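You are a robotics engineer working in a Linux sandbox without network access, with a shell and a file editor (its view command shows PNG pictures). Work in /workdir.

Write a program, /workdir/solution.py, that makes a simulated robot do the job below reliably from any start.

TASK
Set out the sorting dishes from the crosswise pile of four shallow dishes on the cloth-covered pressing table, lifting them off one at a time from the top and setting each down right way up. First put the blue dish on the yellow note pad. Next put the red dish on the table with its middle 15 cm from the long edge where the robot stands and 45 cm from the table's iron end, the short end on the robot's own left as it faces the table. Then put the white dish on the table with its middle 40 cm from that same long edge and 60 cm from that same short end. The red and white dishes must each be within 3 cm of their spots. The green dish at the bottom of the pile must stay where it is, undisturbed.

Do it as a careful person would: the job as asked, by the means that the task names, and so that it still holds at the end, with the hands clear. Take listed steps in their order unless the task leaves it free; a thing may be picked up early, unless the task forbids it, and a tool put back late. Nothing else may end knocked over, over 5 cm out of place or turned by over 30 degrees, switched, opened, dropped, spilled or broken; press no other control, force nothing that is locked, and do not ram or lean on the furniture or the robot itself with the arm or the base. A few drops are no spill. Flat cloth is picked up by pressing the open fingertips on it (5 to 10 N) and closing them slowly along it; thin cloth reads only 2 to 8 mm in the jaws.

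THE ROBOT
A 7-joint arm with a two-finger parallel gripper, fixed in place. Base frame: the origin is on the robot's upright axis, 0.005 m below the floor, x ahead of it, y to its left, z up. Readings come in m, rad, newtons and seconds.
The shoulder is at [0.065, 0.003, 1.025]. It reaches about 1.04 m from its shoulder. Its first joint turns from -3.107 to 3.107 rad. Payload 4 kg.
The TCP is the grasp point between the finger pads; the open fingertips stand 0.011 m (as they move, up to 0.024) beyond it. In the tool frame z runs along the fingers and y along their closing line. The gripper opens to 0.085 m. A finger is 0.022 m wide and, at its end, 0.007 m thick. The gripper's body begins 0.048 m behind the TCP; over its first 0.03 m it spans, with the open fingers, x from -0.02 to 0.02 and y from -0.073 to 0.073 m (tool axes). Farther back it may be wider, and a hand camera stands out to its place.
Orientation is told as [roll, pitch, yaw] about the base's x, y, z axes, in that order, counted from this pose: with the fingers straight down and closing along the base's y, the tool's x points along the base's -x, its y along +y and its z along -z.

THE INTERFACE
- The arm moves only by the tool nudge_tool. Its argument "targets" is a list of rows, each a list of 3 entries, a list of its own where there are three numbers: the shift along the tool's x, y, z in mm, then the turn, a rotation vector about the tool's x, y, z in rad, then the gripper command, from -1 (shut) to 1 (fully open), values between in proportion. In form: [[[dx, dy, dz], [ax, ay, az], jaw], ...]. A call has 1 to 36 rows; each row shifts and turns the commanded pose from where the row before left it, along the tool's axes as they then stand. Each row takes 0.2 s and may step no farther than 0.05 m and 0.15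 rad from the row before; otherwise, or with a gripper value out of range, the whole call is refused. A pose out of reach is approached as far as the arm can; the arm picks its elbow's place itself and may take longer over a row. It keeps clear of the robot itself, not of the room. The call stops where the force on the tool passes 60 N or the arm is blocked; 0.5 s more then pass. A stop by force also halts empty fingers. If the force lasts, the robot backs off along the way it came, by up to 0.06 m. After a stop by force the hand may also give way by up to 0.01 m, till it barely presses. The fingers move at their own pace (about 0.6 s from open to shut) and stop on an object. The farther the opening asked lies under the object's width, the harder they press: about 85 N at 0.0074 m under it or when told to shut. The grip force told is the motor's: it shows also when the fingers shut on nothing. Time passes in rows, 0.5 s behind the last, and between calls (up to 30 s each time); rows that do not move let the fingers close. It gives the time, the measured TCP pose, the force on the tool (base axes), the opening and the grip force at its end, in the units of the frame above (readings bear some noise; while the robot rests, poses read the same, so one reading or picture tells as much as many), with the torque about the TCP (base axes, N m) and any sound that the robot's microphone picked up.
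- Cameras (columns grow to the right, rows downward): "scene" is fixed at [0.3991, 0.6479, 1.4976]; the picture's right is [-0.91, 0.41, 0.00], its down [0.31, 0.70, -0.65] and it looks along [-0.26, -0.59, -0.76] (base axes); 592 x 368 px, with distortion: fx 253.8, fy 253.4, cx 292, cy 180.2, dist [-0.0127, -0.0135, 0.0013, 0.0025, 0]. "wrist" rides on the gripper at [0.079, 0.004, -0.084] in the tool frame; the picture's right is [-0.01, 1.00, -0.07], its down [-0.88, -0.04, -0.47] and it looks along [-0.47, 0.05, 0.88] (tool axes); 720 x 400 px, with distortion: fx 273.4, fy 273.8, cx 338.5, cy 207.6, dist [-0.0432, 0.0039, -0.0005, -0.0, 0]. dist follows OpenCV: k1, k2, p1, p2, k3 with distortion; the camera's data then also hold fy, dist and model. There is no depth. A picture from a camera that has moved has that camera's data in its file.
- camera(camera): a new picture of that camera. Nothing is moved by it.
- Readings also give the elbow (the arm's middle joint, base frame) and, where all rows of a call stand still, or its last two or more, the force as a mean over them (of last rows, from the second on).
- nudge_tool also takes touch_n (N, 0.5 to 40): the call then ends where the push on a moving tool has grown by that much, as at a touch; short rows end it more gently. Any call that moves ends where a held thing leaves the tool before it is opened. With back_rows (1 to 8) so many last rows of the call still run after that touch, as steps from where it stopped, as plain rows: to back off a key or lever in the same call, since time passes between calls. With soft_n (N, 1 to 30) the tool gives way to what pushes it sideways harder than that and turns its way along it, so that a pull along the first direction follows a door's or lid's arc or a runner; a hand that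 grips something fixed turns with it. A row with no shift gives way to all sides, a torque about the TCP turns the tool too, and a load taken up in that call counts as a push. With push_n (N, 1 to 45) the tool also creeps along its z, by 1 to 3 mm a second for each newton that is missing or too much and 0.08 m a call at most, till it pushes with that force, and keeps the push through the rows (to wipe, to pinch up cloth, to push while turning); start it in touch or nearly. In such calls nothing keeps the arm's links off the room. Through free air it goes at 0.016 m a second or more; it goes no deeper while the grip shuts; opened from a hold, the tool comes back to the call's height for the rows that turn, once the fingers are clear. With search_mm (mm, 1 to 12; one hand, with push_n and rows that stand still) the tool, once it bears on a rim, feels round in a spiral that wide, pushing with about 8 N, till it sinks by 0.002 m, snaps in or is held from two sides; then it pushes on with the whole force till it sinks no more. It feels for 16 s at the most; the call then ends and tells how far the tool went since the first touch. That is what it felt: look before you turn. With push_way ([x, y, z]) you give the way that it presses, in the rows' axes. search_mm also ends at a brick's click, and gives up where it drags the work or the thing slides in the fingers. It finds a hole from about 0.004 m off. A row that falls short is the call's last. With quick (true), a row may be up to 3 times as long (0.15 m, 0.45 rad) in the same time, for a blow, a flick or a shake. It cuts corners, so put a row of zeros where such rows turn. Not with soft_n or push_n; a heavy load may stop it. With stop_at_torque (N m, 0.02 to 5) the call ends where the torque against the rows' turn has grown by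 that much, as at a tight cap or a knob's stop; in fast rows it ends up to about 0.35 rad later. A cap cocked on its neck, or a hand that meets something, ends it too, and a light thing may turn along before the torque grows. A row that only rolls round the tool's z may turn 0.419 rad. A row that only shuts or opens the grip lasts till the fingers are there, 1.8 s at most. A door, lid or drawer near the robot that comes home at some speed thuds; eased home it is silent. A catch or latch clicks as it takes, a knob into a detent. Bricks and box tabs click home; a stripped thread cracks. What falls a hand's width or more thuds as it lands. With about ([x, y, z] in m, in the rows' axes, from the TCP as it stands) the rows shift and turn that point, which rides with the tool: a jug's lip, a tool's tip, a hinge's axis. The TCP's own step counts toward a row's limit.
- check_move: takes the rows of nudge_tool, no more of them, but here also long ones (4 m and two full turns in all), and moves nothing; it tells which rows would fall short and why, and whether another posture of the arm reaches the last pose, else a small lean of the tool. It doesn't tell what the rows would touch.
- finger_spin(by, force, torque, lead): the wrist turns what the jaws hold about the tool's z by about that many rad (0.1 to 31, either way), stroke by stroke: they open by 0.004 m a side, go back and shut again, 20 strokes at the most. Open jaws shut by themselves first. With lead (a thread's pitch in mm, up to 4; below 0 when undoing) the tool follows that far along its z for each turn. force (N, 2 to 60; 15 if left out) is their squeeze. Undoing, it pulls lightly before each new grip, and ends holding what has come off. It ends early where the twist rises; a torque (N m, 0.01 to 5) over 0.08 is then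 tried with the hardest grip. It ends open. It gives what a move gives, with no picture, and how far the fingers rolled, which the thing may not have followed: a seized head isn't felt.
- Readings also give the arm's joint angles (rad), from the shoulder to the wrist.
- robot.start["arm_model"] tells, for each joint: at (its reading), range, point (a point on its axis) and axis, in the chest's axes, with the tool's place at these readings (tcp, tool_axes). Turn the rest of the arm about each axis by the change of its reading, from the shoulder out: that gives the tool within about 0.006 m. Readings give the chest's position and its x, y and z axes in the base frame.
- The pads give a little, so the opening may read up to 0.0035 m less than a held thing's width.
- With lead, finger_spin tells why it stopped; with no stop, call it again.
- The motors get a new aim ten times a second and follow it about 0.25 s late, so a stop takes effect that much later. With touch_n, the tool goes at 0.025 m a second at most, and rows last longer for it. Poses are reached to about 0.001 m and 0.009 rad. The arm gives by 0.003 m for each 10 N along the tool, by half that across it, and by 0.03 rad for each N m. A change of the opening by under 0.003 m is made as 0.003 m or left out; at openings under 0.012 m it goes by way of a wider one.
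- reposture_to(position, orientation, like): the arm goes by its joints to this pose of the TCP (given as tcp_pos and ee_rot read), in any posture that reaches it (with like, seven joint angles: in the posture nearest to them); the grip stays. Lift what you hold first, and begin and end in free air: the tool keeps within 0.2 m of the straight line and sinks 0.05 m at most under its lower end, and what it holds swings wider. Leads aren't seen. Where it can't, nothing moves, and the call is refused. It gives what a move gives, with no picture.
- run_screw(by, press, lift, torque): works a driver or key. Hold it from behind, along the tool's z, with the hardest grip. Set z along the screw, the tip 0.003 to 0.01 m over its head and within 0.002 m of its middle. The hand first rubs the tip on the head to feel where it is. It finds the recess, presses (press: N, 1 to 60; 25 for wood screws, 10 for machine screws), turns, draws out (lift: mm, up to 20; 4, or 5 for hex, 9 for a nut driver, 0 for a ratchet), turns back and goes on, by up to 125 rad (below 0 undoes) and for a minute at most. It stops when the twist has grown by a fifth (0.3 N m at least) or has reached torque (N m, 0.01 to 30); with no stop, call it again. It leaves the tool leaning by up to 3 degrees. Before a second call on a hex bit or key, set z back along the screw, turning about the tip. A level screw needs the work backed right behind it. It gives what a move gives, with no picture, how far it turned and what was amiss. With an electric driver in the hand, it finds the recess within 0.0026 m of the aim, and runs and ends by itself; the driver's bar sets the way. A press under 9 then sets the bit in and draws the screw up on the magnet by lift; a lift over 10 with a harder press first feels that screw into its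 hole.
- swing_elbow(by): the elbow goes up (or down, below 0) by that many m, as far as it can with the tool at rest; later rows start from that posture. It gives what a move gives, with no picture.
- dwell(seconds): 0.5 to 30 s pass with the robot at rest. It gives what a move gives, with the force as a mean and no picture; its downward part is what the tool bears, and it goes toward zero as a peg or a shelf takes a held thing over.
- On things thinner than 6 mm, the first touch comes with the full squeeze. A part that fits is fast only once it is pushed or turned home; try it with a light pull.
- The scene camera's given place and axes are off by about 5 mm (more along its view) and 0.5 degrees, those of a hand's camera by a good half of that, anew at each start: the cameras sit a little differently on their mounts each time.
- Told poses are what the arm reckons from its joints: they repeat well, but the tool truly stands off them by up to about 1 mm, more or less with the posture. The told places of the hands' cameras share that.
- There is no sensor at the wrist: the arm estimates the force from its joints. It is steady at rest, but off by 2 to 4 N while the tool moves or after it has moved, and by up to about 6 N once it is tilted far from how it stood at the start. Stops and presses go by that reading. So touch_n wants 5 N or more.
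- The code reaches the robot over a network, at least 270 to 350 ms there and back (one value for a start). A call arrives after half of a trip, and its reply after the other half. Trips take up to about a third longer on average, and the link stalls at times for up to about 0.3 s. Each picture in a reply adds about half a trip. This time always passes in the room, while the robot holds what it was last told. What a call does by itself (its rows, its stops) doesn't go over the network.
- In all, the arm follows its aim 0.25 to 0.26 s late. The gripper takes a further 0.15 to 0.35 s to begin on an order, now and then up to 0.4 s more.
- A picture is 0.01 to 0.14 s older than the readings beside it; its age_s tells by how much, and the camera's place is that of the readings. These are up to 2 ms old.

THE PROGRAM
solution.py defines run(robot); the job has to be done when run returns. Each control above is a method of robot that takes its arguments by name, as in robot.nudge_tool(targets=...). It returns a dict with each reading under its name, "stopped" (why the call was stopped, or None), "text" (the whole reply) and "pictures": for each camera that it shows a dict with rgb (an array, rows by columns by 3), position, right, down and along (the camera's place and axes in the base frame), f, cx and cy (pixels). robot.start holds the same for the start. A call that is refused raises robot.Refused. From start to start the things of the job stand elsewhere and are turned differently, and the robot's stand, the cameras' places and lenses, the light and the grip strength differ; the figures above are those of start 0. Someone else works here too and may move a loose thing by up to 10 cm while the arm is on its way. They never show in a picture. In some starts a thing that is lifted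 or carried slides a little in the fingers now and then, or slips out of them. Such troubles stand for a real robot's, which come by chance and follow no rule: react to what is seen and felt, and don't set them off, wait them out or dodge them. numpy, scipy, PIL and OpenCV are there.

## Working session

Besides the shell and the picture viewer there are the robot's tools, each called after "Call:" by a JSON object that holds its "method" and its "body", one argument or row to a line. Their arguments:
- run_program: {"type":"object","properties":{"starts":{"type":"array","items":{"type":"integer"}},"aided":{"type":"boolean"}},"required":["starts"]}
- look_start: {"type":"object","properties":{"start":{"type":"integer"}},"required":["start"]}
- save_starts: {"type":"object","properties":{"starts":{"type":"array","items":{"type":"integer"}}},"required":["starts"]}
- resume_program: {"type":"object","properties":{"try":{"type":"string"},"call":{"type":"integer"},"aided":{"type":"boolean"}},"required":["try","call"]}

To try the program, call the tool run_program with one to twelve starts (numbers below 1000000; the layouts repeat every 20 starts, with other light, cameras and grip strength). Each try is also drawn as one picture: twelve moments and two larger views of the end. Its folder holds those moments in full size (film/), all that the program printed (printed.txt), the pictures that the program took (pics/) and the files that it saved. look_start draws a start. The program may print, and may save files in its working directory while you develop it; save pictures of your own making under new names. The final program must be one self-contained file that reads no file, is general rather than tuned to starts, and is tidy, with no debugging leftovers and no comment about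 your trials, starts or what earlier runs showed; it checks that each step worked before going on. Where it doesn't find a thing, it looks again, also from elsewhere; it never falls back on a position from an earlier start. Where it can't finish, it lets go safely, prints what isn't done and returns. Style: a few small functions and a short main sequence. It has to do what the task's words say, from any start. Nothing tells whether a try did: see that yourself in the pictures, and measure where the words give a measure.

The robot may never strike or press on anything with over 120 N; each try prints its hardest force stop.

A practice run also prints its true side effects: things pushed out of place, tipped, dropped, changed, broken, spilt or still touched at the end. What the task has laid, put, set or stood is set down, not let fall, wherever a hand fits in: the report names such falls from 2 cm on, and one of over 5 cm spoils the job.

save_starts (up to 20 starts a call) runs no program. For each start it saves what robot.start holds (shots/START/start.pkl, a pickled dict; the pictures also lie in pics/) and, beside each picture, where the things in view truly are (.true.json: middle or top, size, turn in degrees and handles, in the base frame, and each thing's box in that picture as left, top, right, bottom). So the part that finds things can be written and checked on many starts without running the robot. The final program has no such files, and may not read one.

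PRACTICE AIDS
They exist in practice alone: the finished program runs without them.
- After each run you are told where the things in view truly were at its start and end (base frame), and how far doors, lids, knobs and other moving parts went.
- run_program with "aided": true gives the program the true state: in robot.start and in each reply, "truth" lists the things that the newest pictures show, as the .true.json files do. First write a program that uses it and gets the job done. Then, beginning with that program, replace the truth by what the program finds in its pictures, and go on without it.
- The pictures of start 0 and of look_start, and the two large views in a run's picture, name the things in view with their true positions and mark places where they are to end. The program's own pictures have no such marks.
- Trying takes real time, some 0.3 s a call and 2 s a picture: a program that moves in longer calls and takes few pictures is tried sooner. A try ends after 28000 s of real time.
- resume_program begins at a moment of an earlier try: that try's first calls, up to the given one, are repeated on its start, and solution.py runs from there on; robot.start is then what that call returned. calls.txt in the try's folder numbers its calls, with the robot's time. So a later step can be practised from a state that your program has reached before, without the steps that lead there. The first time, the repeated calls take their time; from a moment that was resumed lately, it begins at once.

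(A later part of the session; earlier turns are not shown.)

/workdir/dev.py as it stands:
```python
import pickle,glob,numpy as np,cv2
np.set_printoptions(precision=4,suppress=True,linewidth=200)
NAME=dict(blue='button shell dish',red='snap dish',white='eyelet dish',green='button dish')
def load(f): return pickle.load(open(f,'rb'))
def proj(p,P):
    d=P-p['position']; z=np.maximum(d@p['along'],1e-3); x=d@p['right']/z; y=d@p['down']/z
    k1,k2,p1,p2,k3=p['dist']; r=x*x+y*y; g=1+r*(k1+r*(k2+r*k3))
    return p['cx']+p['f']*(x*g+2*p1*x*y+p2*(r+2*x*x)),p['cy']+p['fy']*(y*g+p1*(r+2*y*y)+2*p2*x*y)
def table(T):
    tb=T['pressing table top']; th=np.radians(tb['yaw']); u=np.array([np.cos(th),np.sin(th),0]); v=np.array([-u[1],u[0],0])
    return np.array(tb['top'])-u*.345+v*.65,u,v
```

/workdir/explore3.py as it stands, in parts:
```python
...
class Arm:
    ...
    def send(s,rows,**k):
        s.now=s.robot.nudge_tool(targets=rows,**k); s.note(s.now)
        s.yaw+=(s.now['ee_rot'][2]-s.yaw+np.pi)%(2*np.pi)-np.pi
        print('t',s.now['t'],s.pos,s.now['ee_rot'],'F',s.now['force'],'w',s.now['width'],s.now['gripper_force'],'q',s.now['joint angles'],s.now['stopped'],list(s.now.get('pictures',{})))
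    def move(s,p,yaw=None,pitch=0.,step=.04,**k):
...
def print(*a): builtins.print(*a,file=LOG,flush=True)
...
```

View /workdir/runs/002_start1/pics/000_wrist.png

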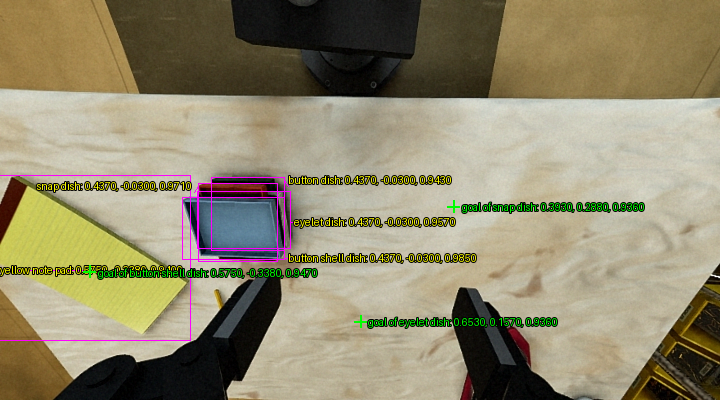

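```bash
cd /workdir; cat > core.py <<'E'
"""Set out the blue, red and white sorting dishes from the pile on the pressing table.

The table's edges, the note pad and the dishes are measured with the wrist camera.
A dish is wider than the jaws, so it is pinched by one wall and set down by touch.
"""
from dataclasses import dataclass, replace

import cv2
import numpy as np
from scipy.optimize import least_squares
from scipy.spatial.transform import Rotation
from scipy.stats import siegelslopes

ORDER = ("blue", "red", "white")
SPOTS = {"red": (0.15, 0.45), "white": (0.40, 0.60)}  # from the near edge, from the iron end
SPOT_TOLERANCE = 0.014

DISH_SIZE = np.array([0.125, 0.087])  # rough sizes, where the measuring begins
PAD_SIZE = np.array([0.275, 0.208])
DISH_HEIGHT, DISH_DEPTH = 0.014, 0.011
PAD_HEIGHT = 0.008
EDGE_ROUNDING = 0.01  # the padded top's outline lies this far under its face
LEVEL = 0.06  # a dish that leans less than this lies flat

FULL_OPENING, PINCH_OPENING, EMPTY_OPENING = 0.085, 0.026, 0.0012
TIP_OPEN, TIP_PINCH = 0.011, 0.0235  # fingertips beyond the TCP
TOUCH_N = 6
UP = np.array([0.0, 0.0, 1.0])
FINGERS_DOWN = np.diag([-1.0, 1.0, -1.0])
SIDES = np.array([[1.0, 0.0], [0.0, 1.0], [-1.0, 0.0], [0.0, -1.0]])


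class Trouble(Exception):
    """The job cannot go on."""


# ---------------------------------------------------------------- geometry

def wrap(angle):
    return (angle + np.pi) % (2 * np.pi) - np.pi


def heading(angle):
    return np.array([np.cos(angle), np.sin(angle), 0.0])


def bearing(vector):
    return np.arctan2(vector[1], vector[0])


def apart(a, b):
    """Distance as seen from above."""
    return np.linalg.norm((a - b)[..., :2], axis=-1)


def at_height(point, z):
    return np.array([point[0], point[1], z])


def turned(yaw, pitch=0.0, roll=0.0):
    return Rotation.from_euler("xyz", [roll, pitch, yaw]).as_matrix()


def grid(origin, angle, along, across):
    """Level points; columns run in the direction `angle`, rows to the left of it."""
    return (origin + along[None, :, None] * heading(angle)
            + across[:, None, None] * heading(angle + np.pi / 2))


@dataclass
class Rect:
    """A dish's rim or the pad's sheet; the axes' columns are length, width and up."""
    centre: np.ndarray
    axes: np.ndarray
    size: np.ndarray

    def world(self, xy):
        return self.centre + xy @ self.axes[:, :2].T

    def local(self, points):
        return (points - self.centre) @ self.axes[:, :2]

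    def overhang(self, other):
        """How far the corners stand out over another rectangle."""
        corners = self.world((SIDES + np.roll(SIDES, 1, axis=0)) * self.size / 2)
        return np.max(np.abs(other.local(corners)) - other.size / 2)

    @property
    def flat(self):
        return self.axes[2, 2] > np.cos(LEVEL)


# ---------------------------------------------------------------- seeing

class View:
    """A picture, with its colours told relative to the cloth's white."""

    def __init__(self, picture, hand=None):
        self.picture, self.hand = picture, hand
        self.eye = np.array(picture["position"])
        self.axes = np.column_stack([picture[k] for k in ("right", "down", "along")])
        rgb = np.asarray(picture["rgb"], np.float32) + 4
        palest = rgb.min(axis=2)
        self.rgb = rgb / np.median(rgb[palest >= np.percentile(palest, 82)], axis=0)

    def sample(self, points):
        """Colours at a 2-D array of points; NaN where the picture does not show them."""
        pic = self.picture
        x, y, z = np.moveaxis((points - self.eye) @ self.axes, -1, 0)
        x, y = x / np.maximum(z, 0.01), y / np.maximum(z, 0.01)
        k1, k2, p1, p2, k3 = pic.get("dist", np.zeros(5))
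        r2 = x * x + y * y
        gain = 1 + r2 * (k1 + r2 * (k2 + r2 * k3))
        col = pic["cx"] + pic["f"] * (x * gain + 2 * p1 * x * y + p2 * (r2 + 2 * x * x))
        row = pic["cy"] + pic.get("fy", pic["f"]) * (y * gain + 2 * p2 * x * y + p1 * (r2 + 2 * y * y))
        rgb = cv2.remap(self.rgb, np.float32(col), np.float32(row), cv2.INTER_LINEAR)
        rows, cols = self.rgb.shape[:2]
        shown = (z > 0.01) & (r2 < 4) & (col > 1) & (col < cols - 2) & (row > 1) & (row < rows - 2)
        if self.hand:
            shown &= ~self.behind_fingers(points)
        rgb[~shown] = np.nan
        return rgb

    def behind_fingers(self, points):
        tcp, axes, opening = self.hand
        eye, rays = (self.eye - tcp) @ axes, (points - self.eye) @ axes
        hit = eye + rays * (0.012 - eye[0]) / np.minimum(rays[..., :1], -1e-6)
        tip = np.interp(opening, [PINCH_OPENING, FULL_OPENING], [TIP_PINCH, TIP_OPEN])
        back = tip + 0.005 - hit[..., 2]
        aside = np.abs(np.abs(hit[..., 1]) - opening / 2 - 0.005)
        return (back > 0) & ((aside < 0.014 + 0.6 * back) | (back > 0.05))


def likeness(rgb, colour):
    """How surely pixels have that colour, from 0 to 1."""
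    def ramp(value, low, high):
        return np.clip((value - low) / (high - low), 0, 1)

    r, g, b = np.moveaxis(rgb, -1, 0)
    if colour == "blue":
        return ramp(b / r, 1.12, 1.35) * ramp(b / g, 0.98, 1.08) * ramp(b, 0.15, 0.3)
    if colour == "red":
        return ramp(r / g, 1.3, 1.7) * ramp(r, 0.12, 0.25)
    if colour == "yellow":
        return ramp(np.minimum(r, g) - b, 0.08, 0.3) * ramp(g / r, 0.8, 0.92) * ramp(g, 0.45, 0.75)
    return ramp(rgb.min(axis=-1) / rgb.max(axis=-1), 0.7, 0.8) * ramp(b, 0.3, 0.45)


def tone(rgb, colour):
    """Brightness of what has that colour. White differs from the cloth by shading alone."""
    return rgb.max(axis=-1) * (1 if colour == "white" else likeness(rgb, colour))


def find_patch(view, colour, centre, radius):
    """The middle of a palm-sized patch of that colour, or None."""
    steps = np.arange(-radius, radius, 0.005)
    points = grid(centre, 0, steps, steps)
    share = cv2.GaussianBlur(np.nan_to_num(likeness(view.sample(points), colour)), None, 5)
    share[apart(points, centre) > radius] = 0
    return points[np.unravel_index(share.argmax(), share.shape)] if share.max() > 0.5 else None


def search_rect(view, colour, centre, radius, size):
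    """The level rectangle of about that size that best fits in colour and outline."""
    pixel = size[0] / 64
    steps = np.arange(-radius - size[0] / 2, radius + size[0] / 2, pixel)
    length, width = np.round(size / pixel).astype(int)

    def pair_of_sides(image, span, gap):
        image = cv2.blur(image, (1, int(0.75 * span)))
        ridge = image - (np.roll(image, 2, 1) + np.roll(image, -2, 1)) / 2
        ridge = cv2.dilate(np.clip(ridge, 0.002, 0.25), np.ones((1, 9)))
        return np.roll(ridge, gap // 2, 1) * np.roll(ridge, -(gap // 2), 1)

    best, found = 0.03, None
    for yaw in np.radians(np.arange(0, 180, 4)):
        points = grid(centre, yaw, steps, steps)
        rgb = view.sample(points)
        image = np.nan_to_num(tone(rgb, colour), nan=float(colour == "white"))
        inside = cv2.blur(np.nan_to_num(likeness(rgb, colour)), (length - 10, width - 10))
        outline = pair_of_sides(image, width, length) * pair_of_sides(image.T, length, width).T
        score = cv2.blur(outline ** 0.25 * inside ** 3, (7, 7)) * (apart(points, centre) < radius)
        if score.max() > best:
            best = score.max()
            found = Rect(points[np.unravel_index(score.argmax(), score.shape)], turned(yaw), size)
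    return found


def outline_marks(view, colour, rect, reach):
    """Rows of (eye, point, side) where the outline shows within `reach` of the rectangle's,
    and the number of its stretches that are in view."""
    pixel = rect.size[0] / 250
    offsets = np.arange(-round(reach / pixel) - 5, round(reach / pixel) + 6) * pixel
    spread = np.linspace(-0.9, 0.9, 40)[:, None]
    marks, in_view = [], 0
    for side, tangent in zip(SIDES, np.roll(SIDES, 1, axis=0)):
        line = (side + spread * tangent) * rect.size / 2
        points = rect.world(line[:, None] + offsets[:, None] * side)
        profiles = tone(view.sample(points), colour).reshape(5, 8, -1).mean(axis=1)
        for profile, places in zip(profiles, points.reshape(5, 8, -1, 3).mean(axis=1)):
            ridge = profile[5:-5] - (profile[:-10] + profile[10:]) / 2
            in_view += np.isfinite(ridge).all()
            if ridge.max() > 0.025:
                marks.append([*view.eye, *places[5 + ridge.argmax()], *side])
    return marks, in_view


def fit_rect(views, colour, guess, size_play, height_play, lean_play):
    """Refine a rectangle in space from its outline in the views; None if it is not there.
    The plays tell how far off the guess may be."""
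    def changed(by):
        axes = Rotation.from_rotvec(by[3:6]).as_matrix() @ guess.axes
        return Rect(guess.centre + by[:3], axes, guess.size + by[6:])

    def misses(rect):
        eyes, rays, sides = marks[:, :3], marks[:, 3:6] - marks[:, :3], marks[:, 6:]
        normal = rect.axes[:, 2]
        hits = eyes + rays * ((rect.centre - eyes) @ normal / (rays @ normal))[:, None]
        return ((rect.local(hits) * sides).sum(axis=1) - np.abs(sides) @ rect.size / 2) / noise

    def residuals(by):
        return np.r_[np.arcsinh(misses(changed(by))), by / play]

    noise = guess.size[0] / 250
    play = np.array([0.05, 0.05, height_play, lean_play, lean_play, 0.3, size_play, size_play])
    change = np.zeros(8)
    for reach in guess.size[0] * np.array([0.1, 0.06, 0.04, 0.025]):
        found = [outline_marks(view, colour, changed(change), reach) for view in views]
        marks = np.array([mark for view_marks, _ in found for mark in view_marks])
        if len(marks) < 7 * len(views):
            return None
        change = least_squares(residuals, change, x_scale=play).x
    agreeing = np.sum(np.abs(misses(changed(change))) < 3)
    return changed(change) if agreeing >= 0.7 * sum(count for _, count in found) else None


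def find_height(views, centre):
    """The height at which two views show the same pattern: that of the table's top."""
    def pattern(view, z):
        image = np.log(view.sample(grid(at_height(centre, z), 0, steps, steps))[..., 2])
        detail = cv2.GaussianBlur(image, (3, 3), 0.8) - cv2.blur(image, (9, 9))
        return detail / np.sqrt(cv2.blur(detail ** 2, (9, 9)) + 1e-4)

    def best_of(heights):
        match = [np.nanmean(pattern(views[0], z) * pattern(views[1], z)) for z in heights]
        return heights[np.nanargmax(match)]

    steps = np.arange(-0.45, 0.45, 0.005)
    rough = best_of(centre[2] + np.arange(-0.2, 0.1, 0.006))
    return best_of(rough + np.arange(-0.006, 0.006, 0.001))


def find_edge(views, origin, angles, offsets, span):
    """The table's straight edge, as (a point on it, the angle that leads onto the cloth), or None.
    It is sought at `offsets` from the origin along each of `angles`, over `span` sideways."""
    def cloth_begins(view, angle, along, gap):
        rgb = view.sample(grid(origin, angle, along, span))
        rise = np.log(rgb[:, 2 * gap:, 2] / rgb[:, :-2 * gap, 2])
        cloth = likeness(view.sample(grid(origin, angle, along[gap:-gap] + 0.03, span)), "white")
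        return np.nan_to_num(rise * cloth)

    votes = np.array([sum(np.clip(cloth_begins(view, angle, offsets, 2), -0.5, 0.5).sum(axis=0)
                          for view in views) for angle in angles])
    i, j = np.unravel_index(votes.argmax(), votes.shape)
    angle, fine = angles[i], offsets[j + 2] + np.arange(-0.035, 0.035, 0.001)
    rises = np.vstack([cloth_begins(view, angle, fine, 3) for view in views])
    clear = rises.max(axis=1) > 0.15
    if clear.sum() < 15:
        return None
    sideways, depth = np.tile(span, len(views))[clear], fine[3 + rises.argmax(axis=1)][clear]
    line = tuple(siegelslopes(depth, sideways))
    straight = np.abs(np.polyval(line, sideways) - depth) < 0.006
    if straight.sum() < max(15, 0.25 * len(rises)):
        return None
    slope, offset = np.polyfit(sideways[straight], depth[straight], 1)
    return origin + offset * heading(angle), angle - np.arctan(slope)


# ---------------------------------------------------------------- moving

class Arm:
    """The robot's controls, in the base frame."""

    def __init__(self, robot):
        self.robot, self.opening = robot, FULL_OPENING
        self.update(robot.start)
        model, camera = robot.start["arm_model"], robot.start["pictures"]["wrist"]
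        chain = np.array([model["point"][1], model["point"][3], model["point"][5], model["tcp"]])
        self.links = np.linalg.norm(np.diff(chain, axis=0), axis=1)
        self.limits = np.array(model["range"])
        self.shoulder = robot.start["chest position"] + at_height(model["point"][0], chain[0, 2])
        self.lens = (camera["position"] - self.tcp) @ self.axes
        self.lens_dip = np.arcsin(-camera["along"] @ self.axes[:, 0])

    def update(self, reply, aim=None):
        """Take in a reply. The next rows start from `aim` if the tool got there."""
        self.tcp, self.width = np.array(reply["tcp_pos"]), reply["width"]
        self.axes = turned(*reply["ee_rot"][::-1]) @ FINGERS_DOWN
        arrived = (aim is not None and not reply["stopped"] and np.linalg.norm(aim[0] - self.tcp) < 0.005
                   and np.abs(aim[1] - self.axes).max() < 0.04)
        self.aim = aim if arrived else (self.tcp, self.axes)
        return arrived

    @property
    def holding(self):
        return self.opening == 0 and self.width > EMPTY_OPENING

    def angles(self, tcp, axes):
        """Yaw, pitch and roll, with the yaw in the one turn that the last joint can make."""
        roll, pitch, yaw = Rotation.from_matrix(axes @ FINGERS_DOWN).as_euler("xyz")
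        middle = bearing(tcp - self.shoulder) - np.pi
        return np.array([middle + wrap(yaw - middle), pitch, roll])

    def within_reach(self, tcp, axes):
        """That place, drawn toward the robot as far as is needed to reach it."""
        wrist = tcp - self.links[2] * axes[:, 2] - self.shoulder
        most = np.sqrt(max((0.992 * self.links[:2].sum()) ** 2 - wrist[2] ** 2, 0))
        return tcp - max(np.hypot(*wrist[:2]) - most, 0) * heading(bearing(wrist))

    def posture(self, tcp, axes):
        """Joint angles with the elbow up for that pose, and whether the arm has them at ease."""
        upper, fore, hand = self.links
        wrist = tcp - hand * axes[:, 2] - self.shoulder
        swing, stretch = bearing(wrist), np.linalg.norm(wrist)
        elbow = np.arccos(np.clip((stretch ** 2 - upper ** 2 - fore ** 2) / (2 * upper * fore), -1, 1))
        lift = np.arccos(wrist[2] / stretch) - np.arctan2(fore * np.sin(elbow), upper + fore * np.cos(elbow))
        bend = np.pi - np.arcsin(axes[:, 2] @ heading(swing)) - lift - elbow
        joints = np.array([swing, lift, 0, elbow, 0, bend, wrap(bearing(axes[:, 0]) - swing)])
        at_ease = np.all((joints > self.limits[:, 0] + 0.3) & (joints < self.limits[:, 1] - 0.15))
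        return joints, at_ease

    def jaw(self):
        return 2 * self.opening / FULL_OPENING - 1

    def grip(self, opening):
        self.opening = opening
        self.update(self.robot.nudge_tool(targets=[[[0, 0, 0], [0, 0, 0], self.jaw()]]), self.aim)

    def glide(self, path, axes=None, step=0.02, **options):
        """Follow straight lines through the points while turning to `axes`; True if it got there."""
        tcp, now = self.aim
        corners = np.vstack([tcp, path])
        way = np.r_[0, np.cumsum(np.linalg.norm(np.diff(corners, axis=0), axis=1))]
        first, last = self.angles(tcp, now), self.angles(corners[-1], now if axes is None else axes)
        count = int(max(way[-1] / step, np.abs(last - first).sum() / 0.11)) + 1
        for shares in np.array_split(np.arange(1, count + 1) / count, (count + 35) // 36):
            rows = []
            for share in shares:
                then = turned(*(first + share * (last - first))) @ FINGERS_DOWN
                place = np.array([np.interp(share * way[-1], way, c) for c in corners.T])
                shift = self.within_reach(place, then) - tcp
                turn = Rotation.from_matrix(now.T @ then).as_rotvec()
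                rows.append([(1000 * shift @ now).tolist(), turn.tolist(), self.jaw()])
                tcp, now = tcp + shift, then
            if not self.update(self.robot.nudge_tool(targets=rows, **options), (tcp, now)):
                return False
        return True

    def feel(self, target, step=0.001):
        """Creep toward the target; True if something was touched on the way."""
        return not self.glide(target, step=step, touch_n=TOUCH_N)

    def reposture(self, tcp, axes):
        try:
            reply = self.robot.reposture_to(position=tcp.tolist(),
                                            orientation=wrap(self.angles(tcp, axes))[::-1].tolist(),
                                            like=self.posture(tcp, axes)[0].tolist())
        except self.robot.Refused:
            return False
        return self.update(reply, (tcp, axes))

    def travel(self, tcp, axes):
        """Go through free air: by the joints where that is possible, else in a straight line."""
        tcp = self.within_reach(tcp, axes)
        return self.reposture(tcp, axes) or self.glide(tcp, axes, step=0.03) or self.reposture(tcp, axes)

    def view(self):
        reply = self.robot.camera(camera="wrist")
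        self.width = reply.get("width", self.width)
        return View(reply["pictures"]["wrist"], (self.tcp, self.axes, self.width))

    def look(self, point, height):
        """A view of the point from about that far above it, clear of the fingers."""
        outward = bearing(point - self.shoulder)
        for lean in np.arange(-0.35, 0.4, 0.05):
            axes = turned(outward - np.pi, self.lens_dip + lean) @ FINGERS_DOWN
            tcp = point + height * (UP - np.tan(lean + 0.2) * heading(outward)) - axes @ self.lens
            if self.posture(tcp, axes)[1]:
                break
        self.travel(tcp, axes)
        return self.view()


# ---------------------------------------------------------------- finding the things

@dataclass
class Table:
    """What has been measured of the table and the things on it."""
    corner: np.ndarray  # where the near edge meets the iron end, at the top's height
    facing: float  # the direction from the near edge onto the table
    pile: np.ndarray
    pad: Rect = None
    dish_size: np.ndarray = None
    felt_offset: float = None  # heights as felt, less heights as seen

    def point(self, from_edge, from_end):
        return self.corner + from_edge * heading(self.facing) + from_end * heading(self.facing - np.pi / 2)

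    def goal(self, colour):
        """Where the middle of that dish's foot belongs."""
        return self.point(*SPOTS[colour]) if colour in SPOTS else self.pad.centre

    def seat(self, colour):
        """Where the middle of that dish's foot is while it lies on the pile."""
        return at_height(self.pile, self.corner[2] + DISH_HEIGHT * (len(ORDER) - ORDER.index(colour)))


def survey(arm):
    """Two views from high over the pile, the pile's place on the table, and the near edge."""
    around = at_height(arm.shoulder, arm.tcp[2] - 0.17)
    pictures = arm.robot.start["pictures"].values()
    hints = [find_patch(View(picture), "blue", around, 0.75) for picture in pictures]
    bearings = [bearing(hint - around) for hint in hints if hint is not None]
    for angle in bearings + [0.0, 0.6, 1.2, -0.6, -1.2]:
        targets = [arm.shoulder + 0.43 * heading(angle + aside) for aside in (-0.35, 0.15)]
        views = [arm.look(target, 0.39) for target in targets]
        height = find_height(views, around + 0.5 * heading(angle))
        pile = find_patch(views[1], "blue", at_height(around, height + 4 * DISH_HEIGHT), 0.75)
        edge = find_edge(views, at_height(around, height - EDGE_ROUNDING), angle + np.arange(-1, 1, 0.03),
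                         np.arange(0.08, 0.55, 0.005), np.arange(-0.5, 0.6, 0.01))
        if pile is not None and edge is not None:
            return views, at_height(pile, height), edge
    raise Trouble("the table with the pile of dishes was not found")


def find_corner(arm, pile, edge_point, facing):
    """Go left along the near edge until two views agree on where the table ends."""
    inward, left = heading(facing), heading(facing + np.pi / 2)
    start = edge_point + ((pile - edge_point) @ left) * left
    stand, ends = 0.5, []
    for _ in range(6):
        view = arm.look(start + stand * left + 0.17 * inward, 0.37)
        end = find_edge([view], start + 0.25 * inward, [facing - np.pi / 2],
                        np.arange(-stand - 0.5, -0.15, 0.005), np.arange(-0.17, 0.17, 0.005))
        if end is None or abs(wrap(end[1] - facing + np.pi / 2)) > 0.1:
            stand = stand + 0.12 if stand < 0.65 else 0.4
            continue
        distance = (end[0] - start) @ left
        if any(abs(distance - earlier) < 0.012 for earlier in ends):
            return at_height(start + distance * left, pile[2])
        ends.append(distance)
        stand = distance - 0.12 - 0.03 * len(ends)
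    raise Trouble("the iron end of the table was not found")


def see_pad(view, near, radius):
    guess = search_rect(view, "yellow", near, radius, PAD_SIZE)
    return guess and fit_rect([view], "yellow", guess, 0.02, 1e-4, 1e-4)


def find_pad(arm, table, likely):
    """Measure the pad from above, looking first where it is likely and then all over the table."""
    places = [likely.centre] if likely else []
    places += [table.point(0.3, from_end) + PAD_HEIGHT * UP for from_end in (1.1, 0.85, 0.6)]
    for place in places:
        pad = see_pad(arm.look(place, 0.38), place, 0.3)
        if pad:
            return pad
    raise Trouble("the yellow note pad was not found")


def measure_table(arm):
    views, pile, (edge_point, facing) = survey(arm)
    table = Table(find_corner(arm, pile, edge_point, facing), facing, pile)
    table.pad = find_pad(arm, table, see_pad(views[0], pile + PAD_HEIGHT * UP, 0.6))
    return table


def see_dish(views, table, colour, near):
    size, play = (DISH_SIZE, 0.01) if table.dish_size is None else (table.dish_size, 0.002)
    for view in views[::-1]:
        for drop in (0, 0.025, -0.025):
            guess = search_rect(view, colour, near - drop * UP, 0.16, size)
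            dish = guess and fit_rect(views, colour, guess, play, 0.03, 0.1)
            if dish and dish.flat:
                level = replace(dish, axes=turned(bearing(dish.axes[:, 0])), size=size)
                dish = fit_rect(views, colour, level, play, 0.03, 1e-4)
            if dish and np.abs(dish.size - size).max() < 0.004 + 1.5 * play:
                return dish
    return None


def find_dish(arm, table, colour, near):
    """Measure a dish from two close views; where it is not at `near`, seek it from higher up."""
    lookouts = [near, table.seat(colour), table.goal(colour), table.point(0.3, 0.7)]
    for lookout in [None] + lookouts:
        if lookout is not None:
            lookout = at_height(lookout, table.corner[2] + 2 * DISH_HEIGHT)
            guess = search_rect(arm.look(lookout, 0.36), colour, lookout, 0.35, DISH_SIZE)
            if guess is None:
                continue
            near = guess.centre
        aside = 0.05 * heading(bearing(near - arm.shoulder) + np.pi / 2)
        dish = see_dish([arm.look(near + way * aside, 0.24) for way in (1, -1)], table, colour, near)
        if dish:
            return dish
    raise Trouble(f"the {colour} dish was not found")


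# ---------------------------------------------------------------- handling the dishes

def pinch_pose(dish, side):
    """The tool astride the middle of that wall, with its inner fingertip on the dish's floor."""
    normal, inward = dish.axes[:, 2], -dish.axes[:, :2] @ side
    tcp = dish.world(side * dish.size / 2) + (TIP_PINCH - DISH_DEPTH) * normal
    return tcp, np.column_stack([np.cross(normal, inward), inward, -normal])


def choose_wall(arm, table, colour, dish):
    """Best is a long wall that is near the robot and leaves the outer finger clear of the pile."""
    def cost(side):
        tcp, axes = pinch_pose(dish, side)
        beside_pile = tcp[2] - TIP_PINCH < table.seat(colour)[2] - 0.005
        cramped = beside_pile * max(0.13 - apart(tcp - 0.025 * axes[:, 1], table.pile), 0)
        return 10 * (not arm.posture(tcp, axes)[1]) + 40 * cramped + abs(side[0]) + apart(tcp, arm.shoulder)

    return min(SIDES, key=cost)


def let_go(arm, table):
    """Open the fingers a little, draw them out of the dish, and rise clear of everything."""
    arm.grip(PINCH_OPENING)
    arm.glide(arm.aim[0] - 0.03 * arm.axes[:, 2], step=0.015)
    arm.opening = FULL_OPENING
    arm.glide(at_height(arm.tcp, max(arm.tcp[2], table.corner[2] + 0.15)), step=0.025)


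def pick_up(arm, table, colour, dish):
    """Pinch the dish and lift it. Gives how far its middle is from the fingers, or None."""
    side = choose_wall(arm, table, colour, dish)
    tcp, axes = pinch_pose(dish, side)
    normal = dish.axes[:, 2]
    if not arm.travel(at_height(tcp + 0.035 * normal, table.corner[2] + 0.15), axes):
        return None
    arm.opening = PINCH_OPENING
    if not arm.glide(tcp + 0.035 * normal):
        return None
    dish = fit_rect([arm.view()], colour, dish, 0.001, 0.001, 0.002)
    if dish is None:
        return None

    seen, axes = pinch_pose(dish, side)
    floor = seen + (table.felt_offset or 0) * UP
    doubt = 0.009 if table.felt_offset is None else 0.004
    arm.glide(floor + 0.018 * normal, axes, step=0.01)
    if arm.feel(floor - doubt * dish.flat * normal):
        if (arm.tcp - floor) @ normal > max(doubt, 0.007):
            return None
        if table.felt_offset is None:
            table.felt_offset = arm.tcp[2] - seen[2]
        floor = floor + ((arm.tcp - floor) @ normal) * normal
    arm.glide(floor + 0.001 * normal, axes)
    arm.grip(0)
    if arm.holding and arm.width < 0.008:
        arm.glide(arm.aim[0] + 0.016 * UP, step=0.006)
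    return np.abs(side) @ dish.size / 2 if arm.holding and arm.width < 0.008 else None


def carry(arm, table, colour, lever):
    """Bring the held dish level over its goal, low above the table but clear of the pile."""
    hang = TIP_PINCH + DISH_HEIGHT - DISH_DEPTH + (table.felt_offset or 0)
    over_pile = table.seat(colour)[2] + hang + 0.017
    middle = table.goal(colour) + (hang + 0.025) * UP
    axes = level = turned(bearing(arm.axes[:, 1]) - np.pi / 2) @ FINGERS_DOWN
    outward = bearing(middle - arm.shoulder)
    if apart(middle, arm.shoulder) > 0.55 or level[:, 0] @ heading(outward) < -0.8:
        axes = turned(outward - np.pi / 2) @ FINGERS_DOWN
    target = middle - lever * axes[:, 1]
    path = np.linspace(arm.aim[0], target, 30)
    clearance = apart(path + lever * np.linspace(level[:, 1], axes[:, 1], 30), table.pile) - 0.17
    path[:, 2] = np.maximum(target[2], over_pile - 0.6 * np.maximum(clearance, 0))
    if path[0, 2] > arm.tcp[2] + 0.005 or arm.axes[2, 2] > -np.cos(LEVEL):
        if not (arm.glide(path[0], step=0.01) and arm.glide(path[0], level)):
            return False
    return arm.glide(path[1:], axes) and arm.holding


def set_down(arm, table):
    """Lower the held dish until it bears on something."""
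    lowest = at_height(arm.aim[0], table.corner[2] + TIP_PINCH - 0.012)
    if arm.feel(lowest) and arm.holding and arm.tcp[2] > lowest[2] + 0.035:
        arm.glide(arm.tcp + 0.003 * UP)
        arm.feel(lowest)


def in_place(table, colour, dish):
    goal = table.goal(colour)
    if not dish.flat or abs(dish.centre[2] - DISH_HEIGHT - goal[2]) > 0.012:
        return False
    return apart(dish.centre, goal) < SPOT_TOLERANCE if colour in SPOTS else dish.overhang(table.pad) < 0.003


def set_out(arm, table, colour, near):
    """Move a dish until it is seen in its place; True if it had to be moved."""
    for attempt in range(7):
        dish = find_dish(arm, table, colour, near + DISH_HEIGHT * UP)
        if table.dish_size is None:
            table.dish_size = dish.size
        if colour not in SPOTS and apart(dish.centre, table.pad.centre) < 0.1:
            table.pad = find_pad(arm, table, table.pad)
        if in_place(table, colour, dish):
            return attempt > 0
        near = dish.centre - DISH_HEIGHT * UP
        lever = pick_up(arm, table, colour, dish)
        if lever:
            carry(arm, table, colour, lever)
            near = at_height(arm.tcp + lever * arm.axes[:, 1], table.goal(colour)[2])
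        if arm.holding:
            set_down(arm, table)
        let_go(arm, table)
    raise Trouble(f"the {colour} dish could not be brought to its place")


def run(robot):
    arm, table, done = Arm(robot), None, []
    try:
        table = measure_table(arm)
        for colour in ORDER:
            set_out(arm, table, colour, table.seat(colour))
            done.append(colour)
        for colour in ORDER[:-1]:
            done.remove(colour)
            set_out(arm, table, colour, table.goal(colour))
            done.append(colour)
        print("The blue, red and white dishes are in their places.")
    except (Trouble, robot.Refused) as trouble:
        if arm.holding:
            set_down(arm, table)
        if arm.opening < FULL_OPENING:
            let_go(arm, table)
        print(f"Stopped: {trouble}. Not done: {', '.join(c for c in ORDER if c not in done)}.")
E
cat > off1.py <<'E'
from dev import *
import core as C,time,sys
np.set_printoptions(precision=1)
def V(d):
    n=d['now']; return C.View(d['pic'],(np.array(n['tcp_pos']),C.turned(*n['ee_rot'][::-1])@C.FINGERS_DOWN,n['width']))
def err(r,t):
    if r is None: return 'NONE'
    c=np.array([*t['centre'][:2],t['foot_top_z'][1]])
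    return f"{(r.centre-c)*1000} s{(r.size-t['size'][:2])*1000} y{(np.degrees(C.bearing(r.axes[:,0]))-t['yaw']+90)%180-90:.1f} t{np.degrees(np.arccos(min(1,r.axes[2,2]))):.0f}"
if __name__=='__main__':
  for s in (0,1,3,6,7,9,12,18,19):
    L=lambda tag:[load(f) for f in sorted(glob.glob(f'runs/005_start{s}/v*{tag}.pkl'))]
    t0=time.time()
    D=L('survey')[:2]; vs=[V(d) for d in D]; T=D[0]['T']; o,u,v=table(T); S=np.array([.06,0,.99]); b=C.bearing(T[NAME['blue']]['centre']-S)
    h=C.find_height(vs,S+.5*C.heading(b)); t1=time.time()
    e=C.find_edge(vs,C.at_height(S,h-.01),b+np.arange(-1,1,.03),np.arange(.08,.55,.005),np.arange(-.5,.6,.01)); t2=time.time()
    pile=C.find_patch(vs[1],'blue',C.at_height(S,h+.056),.75)
    f=e[1]; inw,left=C.heading(f),C.heading(f+np.pi/2); st=e[0]+((pile-e[0])@left)*left
    en=[C.find_edge([V(d)],st+.25*inw,[f-np.pi/2],np.arange(-1.1,-.15,.005),np.arange(-.17,.17,.005)) for d in (L('survey')[2],L('end')[0])]
    pad=C.see_pad(vs[0],C.at_height(pile,h+.008),.6); t3=time.time()
    print(s,'h %.1f near %.1f ang %.2f'%((h-o[2])*1e3,(e[0]-o)@u*1e3,np.degrees(f-C.bearing(u))),'end',[x and (round((x[0]-o)@-v*1e3),round(np.degrees(x[1]-f)+90)) for x in en],'pad',err(pad,T['yellow note pad']),'times %.1f %.1f %.1f'%(t1-t0,t2-t1,t3-t2))
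    tb=C.Table(o,f,pile)
    for c in C.ORDER:
        D=L('over_'+c); t=D[1]['T'][NAME[c]]; t0=time.time(); r=C.see_dish([V(d) for d in D],tb,c,tb.seat(c)+.014*C.UP); t1=time.time()
        if tb.dish_size is None: tb.dish_size=r.size
        d=L('pre_'+c)[0]; r2=r and C.fit_rect([V(d)],c,r,.001,.001,.002)
        D=L('after_'+c); t3=D[1]['T'][NAME[c]]; r3=C.see_dish([V(d) for d in D],tb,c,np.array(t3['centre'])+[.02,.02,.007])
        print('   ',c[0],err(r,t),'| pre',err(r2,t).split(' s')[0],'| after',err(r3,t3),'%.1fs'%(t1-t0))
E
python3 off1.py
```

```text
/workdir/core.py:245: RuntimeWarning: Mean of empty slice
  match = [np.nanmean(pattern(views[0], z) * pattern(views[1], z)) for z in heights]
Traceback (most recent call last):
  File "/workdir/off1.py", line 15, in <module>
    h=C.find_height(vs,S+.5*C.heading(b)); t1=time.time()
  File "/workdir/core.py", line 249, in find_height
    rough = best_of(centre[2] + np.arange(-0.2, 0.1, 0.006))
  File "/workdir/core.py", line 246, in best_of
    return heights[np.nanargmax(match)]
                   ~~~~~~~~~~~~^^^^^^^
ValueError: All-NaN slice encountered
```

```bash
cd /workdir; python3 - <<'E'
s=open('core.py').read()
s=s.replace('''        detail = cv2.GaussianBlur(image, (3, 3), 0.8) - cv2.blur(image, (9, 9))
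        return detail / np.sqrt(cv2.blur(detail ** 2, (9, 9)) + 1e-4)
''','''        detail = np.nan_to_num(cv2.GaussianBlur(image, (3, 3), 0.8) - cv2.GaussianBlur(image, (9, 9), 3))
        return detail / np.sqrt(cv2.blur(detail ** 2, (9, 9)) + 1e-4)
''').replace('np.nanmean(pattern','np.mean(pattern').replace('np.nanargmax','np.argmax')
open('core.py','w').write(s)
E
python3 off1.py
```

```text
0 h -10.0 near -2.4 ang -0.49 end [(-1, 0), (1, 0)] pad [ 14.6   5.  -11. ] s[-25.4  -1.8] y0.3 t0 times 0.4 0.4 1.4
    b [ 3.9 -1.  -7.4] s[-1.9 -2.7] y-0.4 t0 | pre [ 0.6  2.5 -7.2] | after [ 2.8 -3.3 -7. ] s[-2.8 -3.2] y-0.4 t0 0.6s
    r [ 3.8 -1.2 -6.9] s[-1.9 -2.5] y-0.4 t0 | pre [ 3.2 -1.8 -6.9] | after [ 3.9  1.6 -5.5] s[-2.6 -2.8] y0.0 t0 0.5s
    w [ 3.8 -0.9 -6.9] s[-1.9 -2.5] y-0.4 t0 | pre [ 0.3  2.7 -6.7] | after [ 3.6 -0.1 -6.1] s[-2.4 -2.9] y-0.5 t0 0.9s
1 h 11.0 near 3.2 ang 0.02 end [(10, 0), (11, 0)] pad [ 3.  10.5 11. ] s[-30.8  -9.3] y-0.4 t0 times 0.3 0.4 1.4
    b [-2.7  0.8  1.8] s[-3.6 -3.2] y-0.2 t0 | pre [-1.3 -0.4  2. ] | after [-1.9  0.9  0.3] s[-3.3 -2.5] y-1.1 t0 0.7s
    r [-2.4  0.7  0.5] s[-3.5 -2.3] y-0.3 t0 | pre [-0.3  0.5  0.4] | after [-2.8 -1.6  2. ] s[-4.1 -3.5] y-0.4 t0 0.8s
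    w [-2.1  0.8  0.9] s[-3.2 -2.6] y-0.3 t0 | pre [-0.7 -1.4  1. ] | after [-3.1 -0.5  1.1] s[-3.  -3.1] y-0.7 t0 1.0s
3 h -5.0 near 0.1 ang -0.23 end [(-6, 0), (-3, 1)] pad [ 3.2 12.7 -5. ] s[-22.1   0.2] y-0.0 t0 times 0.3 0.4 1.3
    b [ 3.9  3.1 -0.2] s[-3.4 -3.3] y-0.2 t0 | pre [-3.1  3.  -0.1] | after [ 4.7  0.6 -0.4] s[-3.5 -3.4] y0.4 t0 0.5s
    r [ 4.1  3.1 -2.1] s[-1.4 -1.1] y-0.1 t0 | pre [ 3.6  2.1 -2.2] | after [0.7 4.3 0.1] s[-3.  -2.4] y0.4 t0 0.5s
    w [ 3.8  2.8 -0.5] s[-2.7 -2.3] y-0.1 t0 | pre [-2.7  3.4 -0.4] | after [ 3.1  4.  -0.2] s[-2.5 -2.4] y0.5 t0 0.8s
6 h 2.0 near 0.7 ang -0.12 end [(-4, 0), (0, 0)] pad [-8.   0.4  2. ] s[-27.   -5.5] y-0.6 t0 times 0.3 0.4 1.4
    b [ 1.2  2.3 -1.1] s[-2.7 -2.7] y-0.4 t0 | pre [-1.1 -0.1 -0.9] | after [ 2.8  1.4 -0.7] s[-3.2 -3.2] y-0.2 t0 0.6s
    r [ 1.1  2.3 -2.3] s[-1.2 -1. ] y-0.2 t0 | pre [ 1.3  1.5 -2.3] | after [-0.3  2.4 -1.4] s[-1.7 -1.8] y0.4 t0 0.6s
    w [ 0.9  2.7 -1.3] s[-1.8 -1.8] y-0.1 t0 | pre [-1.   0.5 -1.3] | after [ 0.4  3.2 -0.7] s[-2.3 -2.1] y-0.5 t0 0.9s
7 h 1.0 near 0.7 ang 0.37 end [(3, 0), (4, 0)] pad [ 6.3 -8.5  1. ] s[-31.1  -7.1] y0.0 t0 times 0.4 0.4 1.4
    b [ 3.6  1.5 -4.6] s[-2.7 -2.3] y0.0 t0 | pre [ 0.3  2.3 -4.6] | after [ 2.7 -1.3 -4.8] s[-2.4 -2.4] y0.1 t0 0.6s
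    r [ 3.8  1.3 -5.4] s[-0.9 -1.3] y0.1 t0 | pre [ 2.5 -0.2 -5.6] | after [ 2.4  3.  -4.2] s[-1.7 -1.9] y0.4 t0 0.6s
    w [ 3.6  1.5 -3.7] s[-2.4 -2.2] y0.0 t0 | pre [ 0.9  2.9 -3.7] | after [ 3.1  1.2 -3.6] s[-2.3 -2.3] y-0.2 t0 0.9sTraceback (most recent call last):
  File "/workdir/off1.py", line 18, in <module>
    f=e[1]; inw,left=C.heading(f),C.heading(f+np.pi/2); st=e[0]+((pile-e[0])@left)*left
      ~^^^
TypeError: 'NoneType' object is not subscriptable
```

```bash
cd /workdir; cat > off2.py <<'E'
from off1 import *
import matplotlib; matplotlib.use('Agg'); import matplotlib.pyplot as plt
fig,ax=plt.subplots(3,4,figsize=(14,9)); ax=ax.ravel()
steps = np.arange(-0.45, 0.45, 0.005)
for k,s in enumerate((0,1,3,6,7,9,12,18,19)):
    D=[load(f) for f in sorted(glob.glob(f'runs/005_start{s}/v*survey.pkl'))][:2]; vs=[V(d) for d in D]; T=D[0]['T']; o,u,v=table(T); S=np.array([.06,0,.99]); b=C.bearing(T[NAME['blue']]['centre']-S); centre=S+.5*C.heading(b)
    def pattern(view, z):
        image = np.log(view.sample(C.grid(C.at_height(centre, z), 0, steps, steps))[..., 2])
        detail = np.nan_to_num(cv2.GaussianBlur(image, (3, 3), 0.8) - cv2.GaussianBlur(image, (9, 9), 3))
        return detail / np.sqrt(cv2.blur(detail ** 2, (9, 9)) + 1e-4)
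    hs=np.arange(-.16,.14,.003); ax[k].plot(hs,[np.mean(pattern(vs[0],o[2]+h)*pattern(vs[1],o[2]+h)) for h in hs]); ax[k].set_title(s)
    if s==9:
        for i in (0,1): ax[9+i].imshow(np.clip(np.nan_to_num(vs[i].sample(C.grid(C.at_height(centre, o[2]), 0, steps, steps)),nan=.5),0,1))
        ax[11].imshow(np.dstack([pattern(vs[0],o[2]),pattern(vs[1],o[2]),pattern(vs[1],o[2])]).clip(-2,2)/4+.5)
plt.tight_layout();plt.savefig('tmp/o.png',dpi=80)
E
python3 off2.py
```

```text
Traceback (most recent call last):
  File "/workdir/off2.py", line 2, in <module>
    import matplotlib; matplotlib.use('Agg'); import matplotlib.pyplot as plt
    ^^^^^^^^^^^^^^^^^
ModuleNotFoundError: No module named 'matplotlib'
```

View /workdir/tmp/o.png

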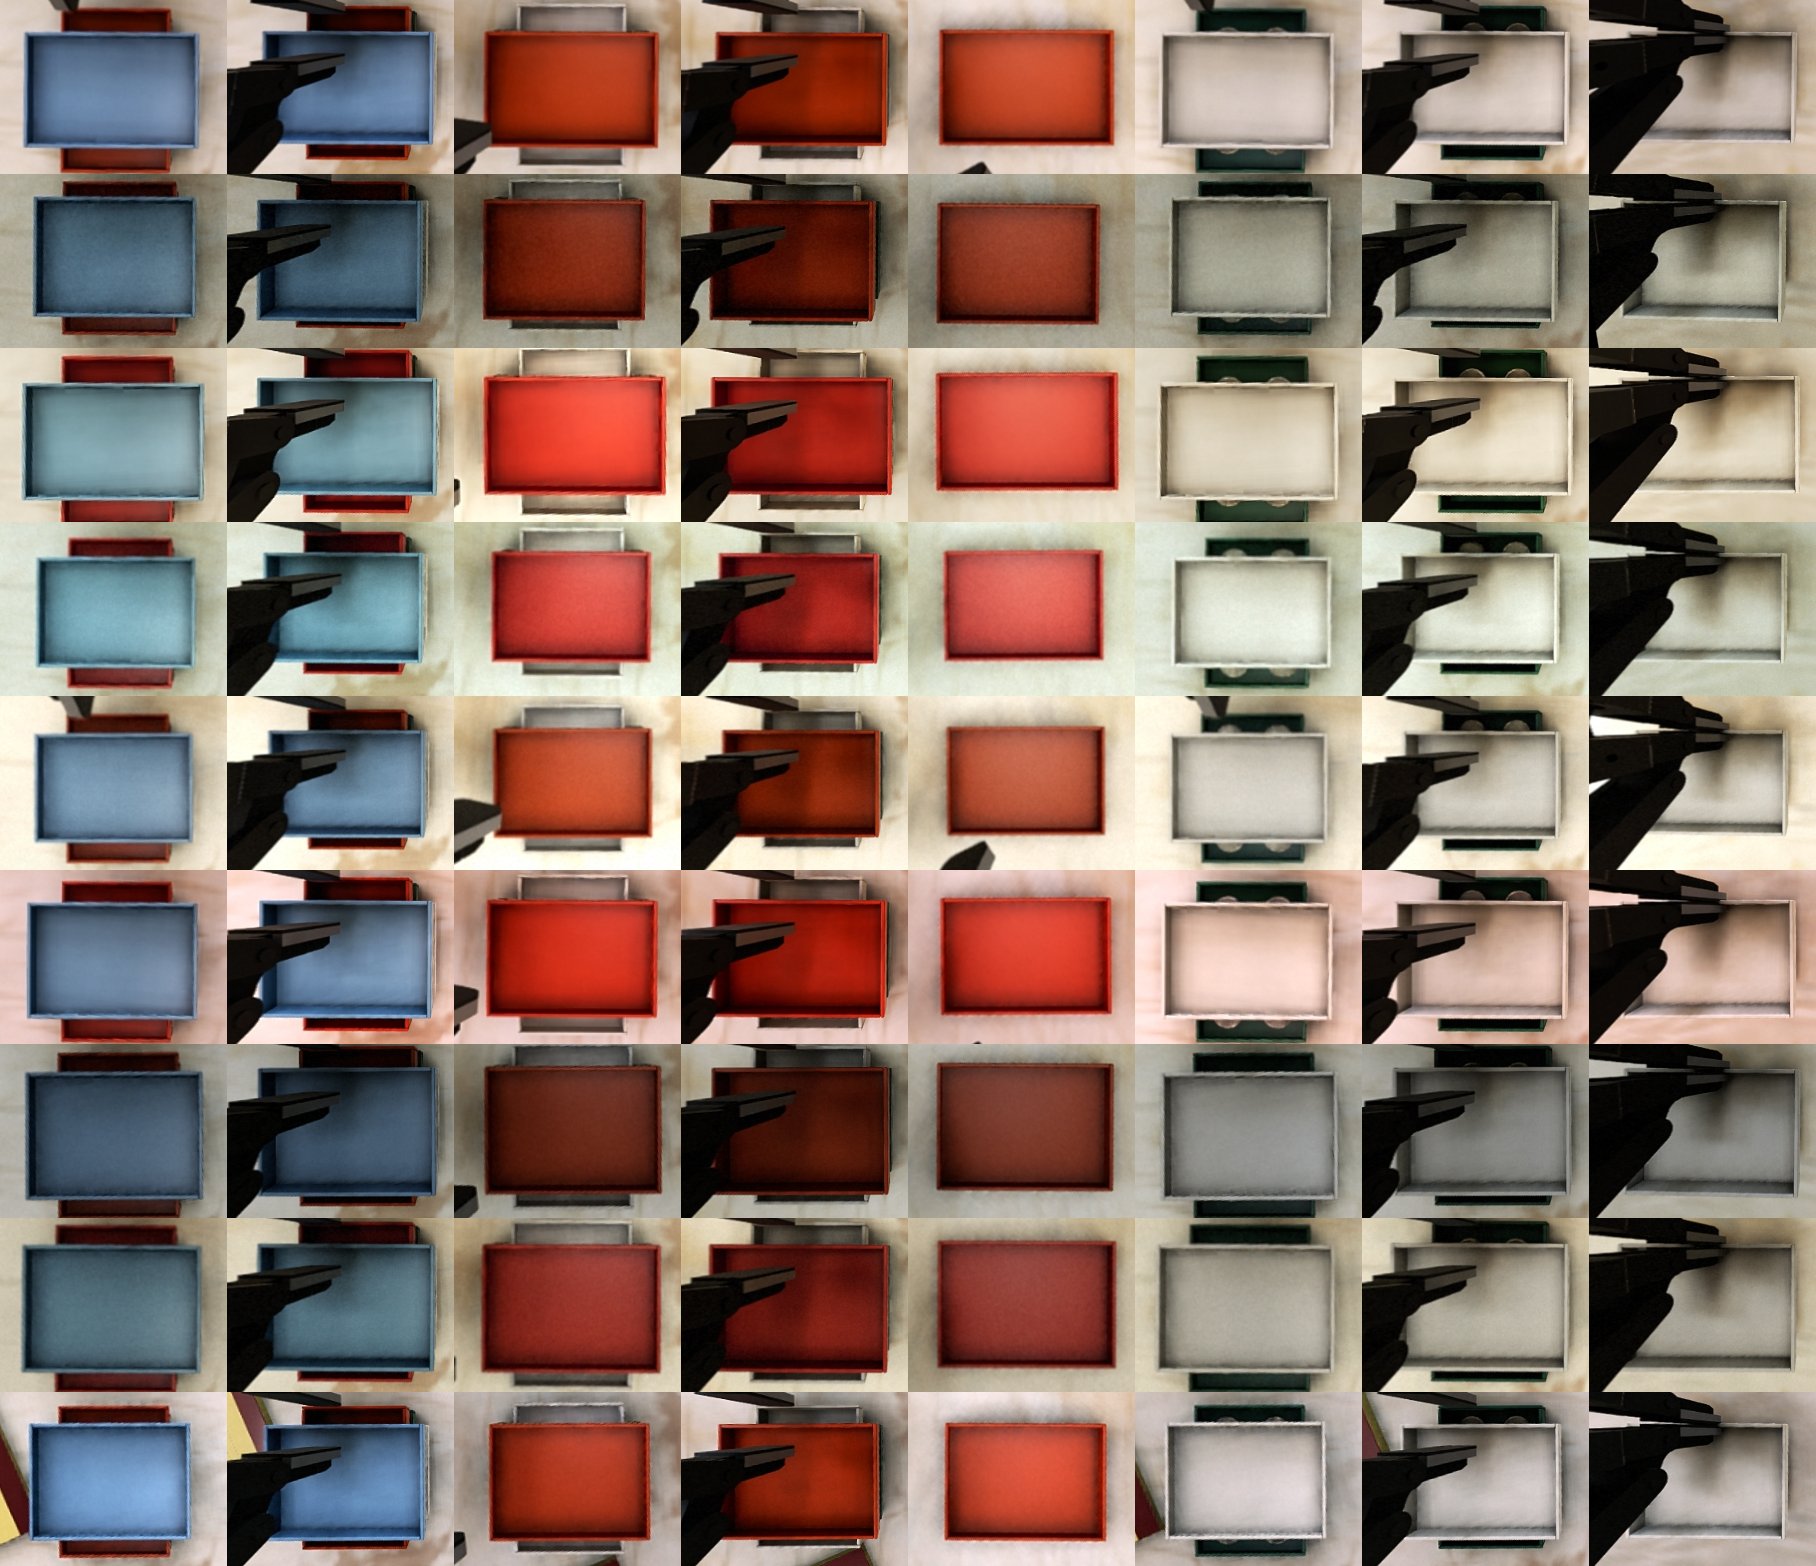

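```bash
cd /workdir; cat > off2.py <<'E'
from off1 import *
steps = np.arange(-0.45, 0.45, 0.005)
for k,s in enumerate((0,1,3,6,7,9,12,18,19)):
    D=[load(f) for f in sorted(glob.glob(f'runs/005_start{s}/v*survey.pkl'))][:2]; vs=[V(d) for d in D]; T=D[0]['T']; o,u,v=table(T); S=np.array([.06,0,.99]); b=C.bearing(T[NAME['blue']]['centre']-S); centre=S+.5*C.heading(b)
    def pattern(view, z):
        image = np.log(view.sample(C.grid(C.at_height(centre, z), 0, steps, steps))[..., 2])
        detail = np.nan_to_num(cv2.GaussianBlur(image, (3, 3), 0.8) - cv2.GaussianBlur(image, (9, 9), 3))
        return detail / np.sqrt(cv2.blur(detail ** 2, (9, 9)) + 1e-4)
    hs=np.arange(-.16,.14,.003); m=np.array([np.mean(pattern(vs[0],o[2]+h)*pattern(vs[1],o[2]+h)) for h in hs]); h=hs[m.argmax()]
    pts=(o-v*np.arange(.1,1.2,.01)[:,None])[None]
    print(s,round(h,3),m.max().round(3),m[abs(hs-h)>.04].max().round(3),'edge visible',[np.isfinite(w.sample(pts-.035*u)[...,0]).mean().round(2) for w in vs],[np.isfinite(w.sample(pts-.004*u)[...,0]).mean().round(2) for w in vs])
E
python3 off2.py
```

```text
0 -0.01 0.168 0.009 edge visible [np.float64(0.36), np.float64(0.14)] [np.float64(0.36), np.float64(0.27)]
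1 0.011 0.221 0.004 edge visible [np.float64(0.39), np.float64(0.15)] [np.float64(0.38), np.float64(0.25)]
3 -0.004 0.282 0.01 edge visible [np.float64(0.37), np.float64(0.21)] [np.float64(0.37), np.float64(0.35)]
6 0.002 0.23 0.007 edge visible [np.float64(0.41), np.float64(0.35)] [np.float64(0.4), np.float64(0.49)]
7 0.002 0.145 0.008 edge visible [np.float64(0.37), np.float64(0.13)] [np.float64(0.36), np.float64(0.2)]
9 0.002 0.251 0.012 edge visible [np.float64(0.27), np.float64(0.01)] [np.float64(0.38), np.float64(0.12)]
12 -0.001 0.256 0.014 edge visible [np.float64(0.15), np.float64(0.16)] [np.float64(0.23), np.float64(0.23)]
18 -0.004 0.184 0.004 edge visible [np.float64(0.25), np.float64(0.07)] [np.float64(0.36), np.float64(0.13)]
19 -0.01 0.242 -0.001 edge visible [np.float64(0.36), np.float64(0.37)] [np.float64(0.37), np.float64(0.45)]
```

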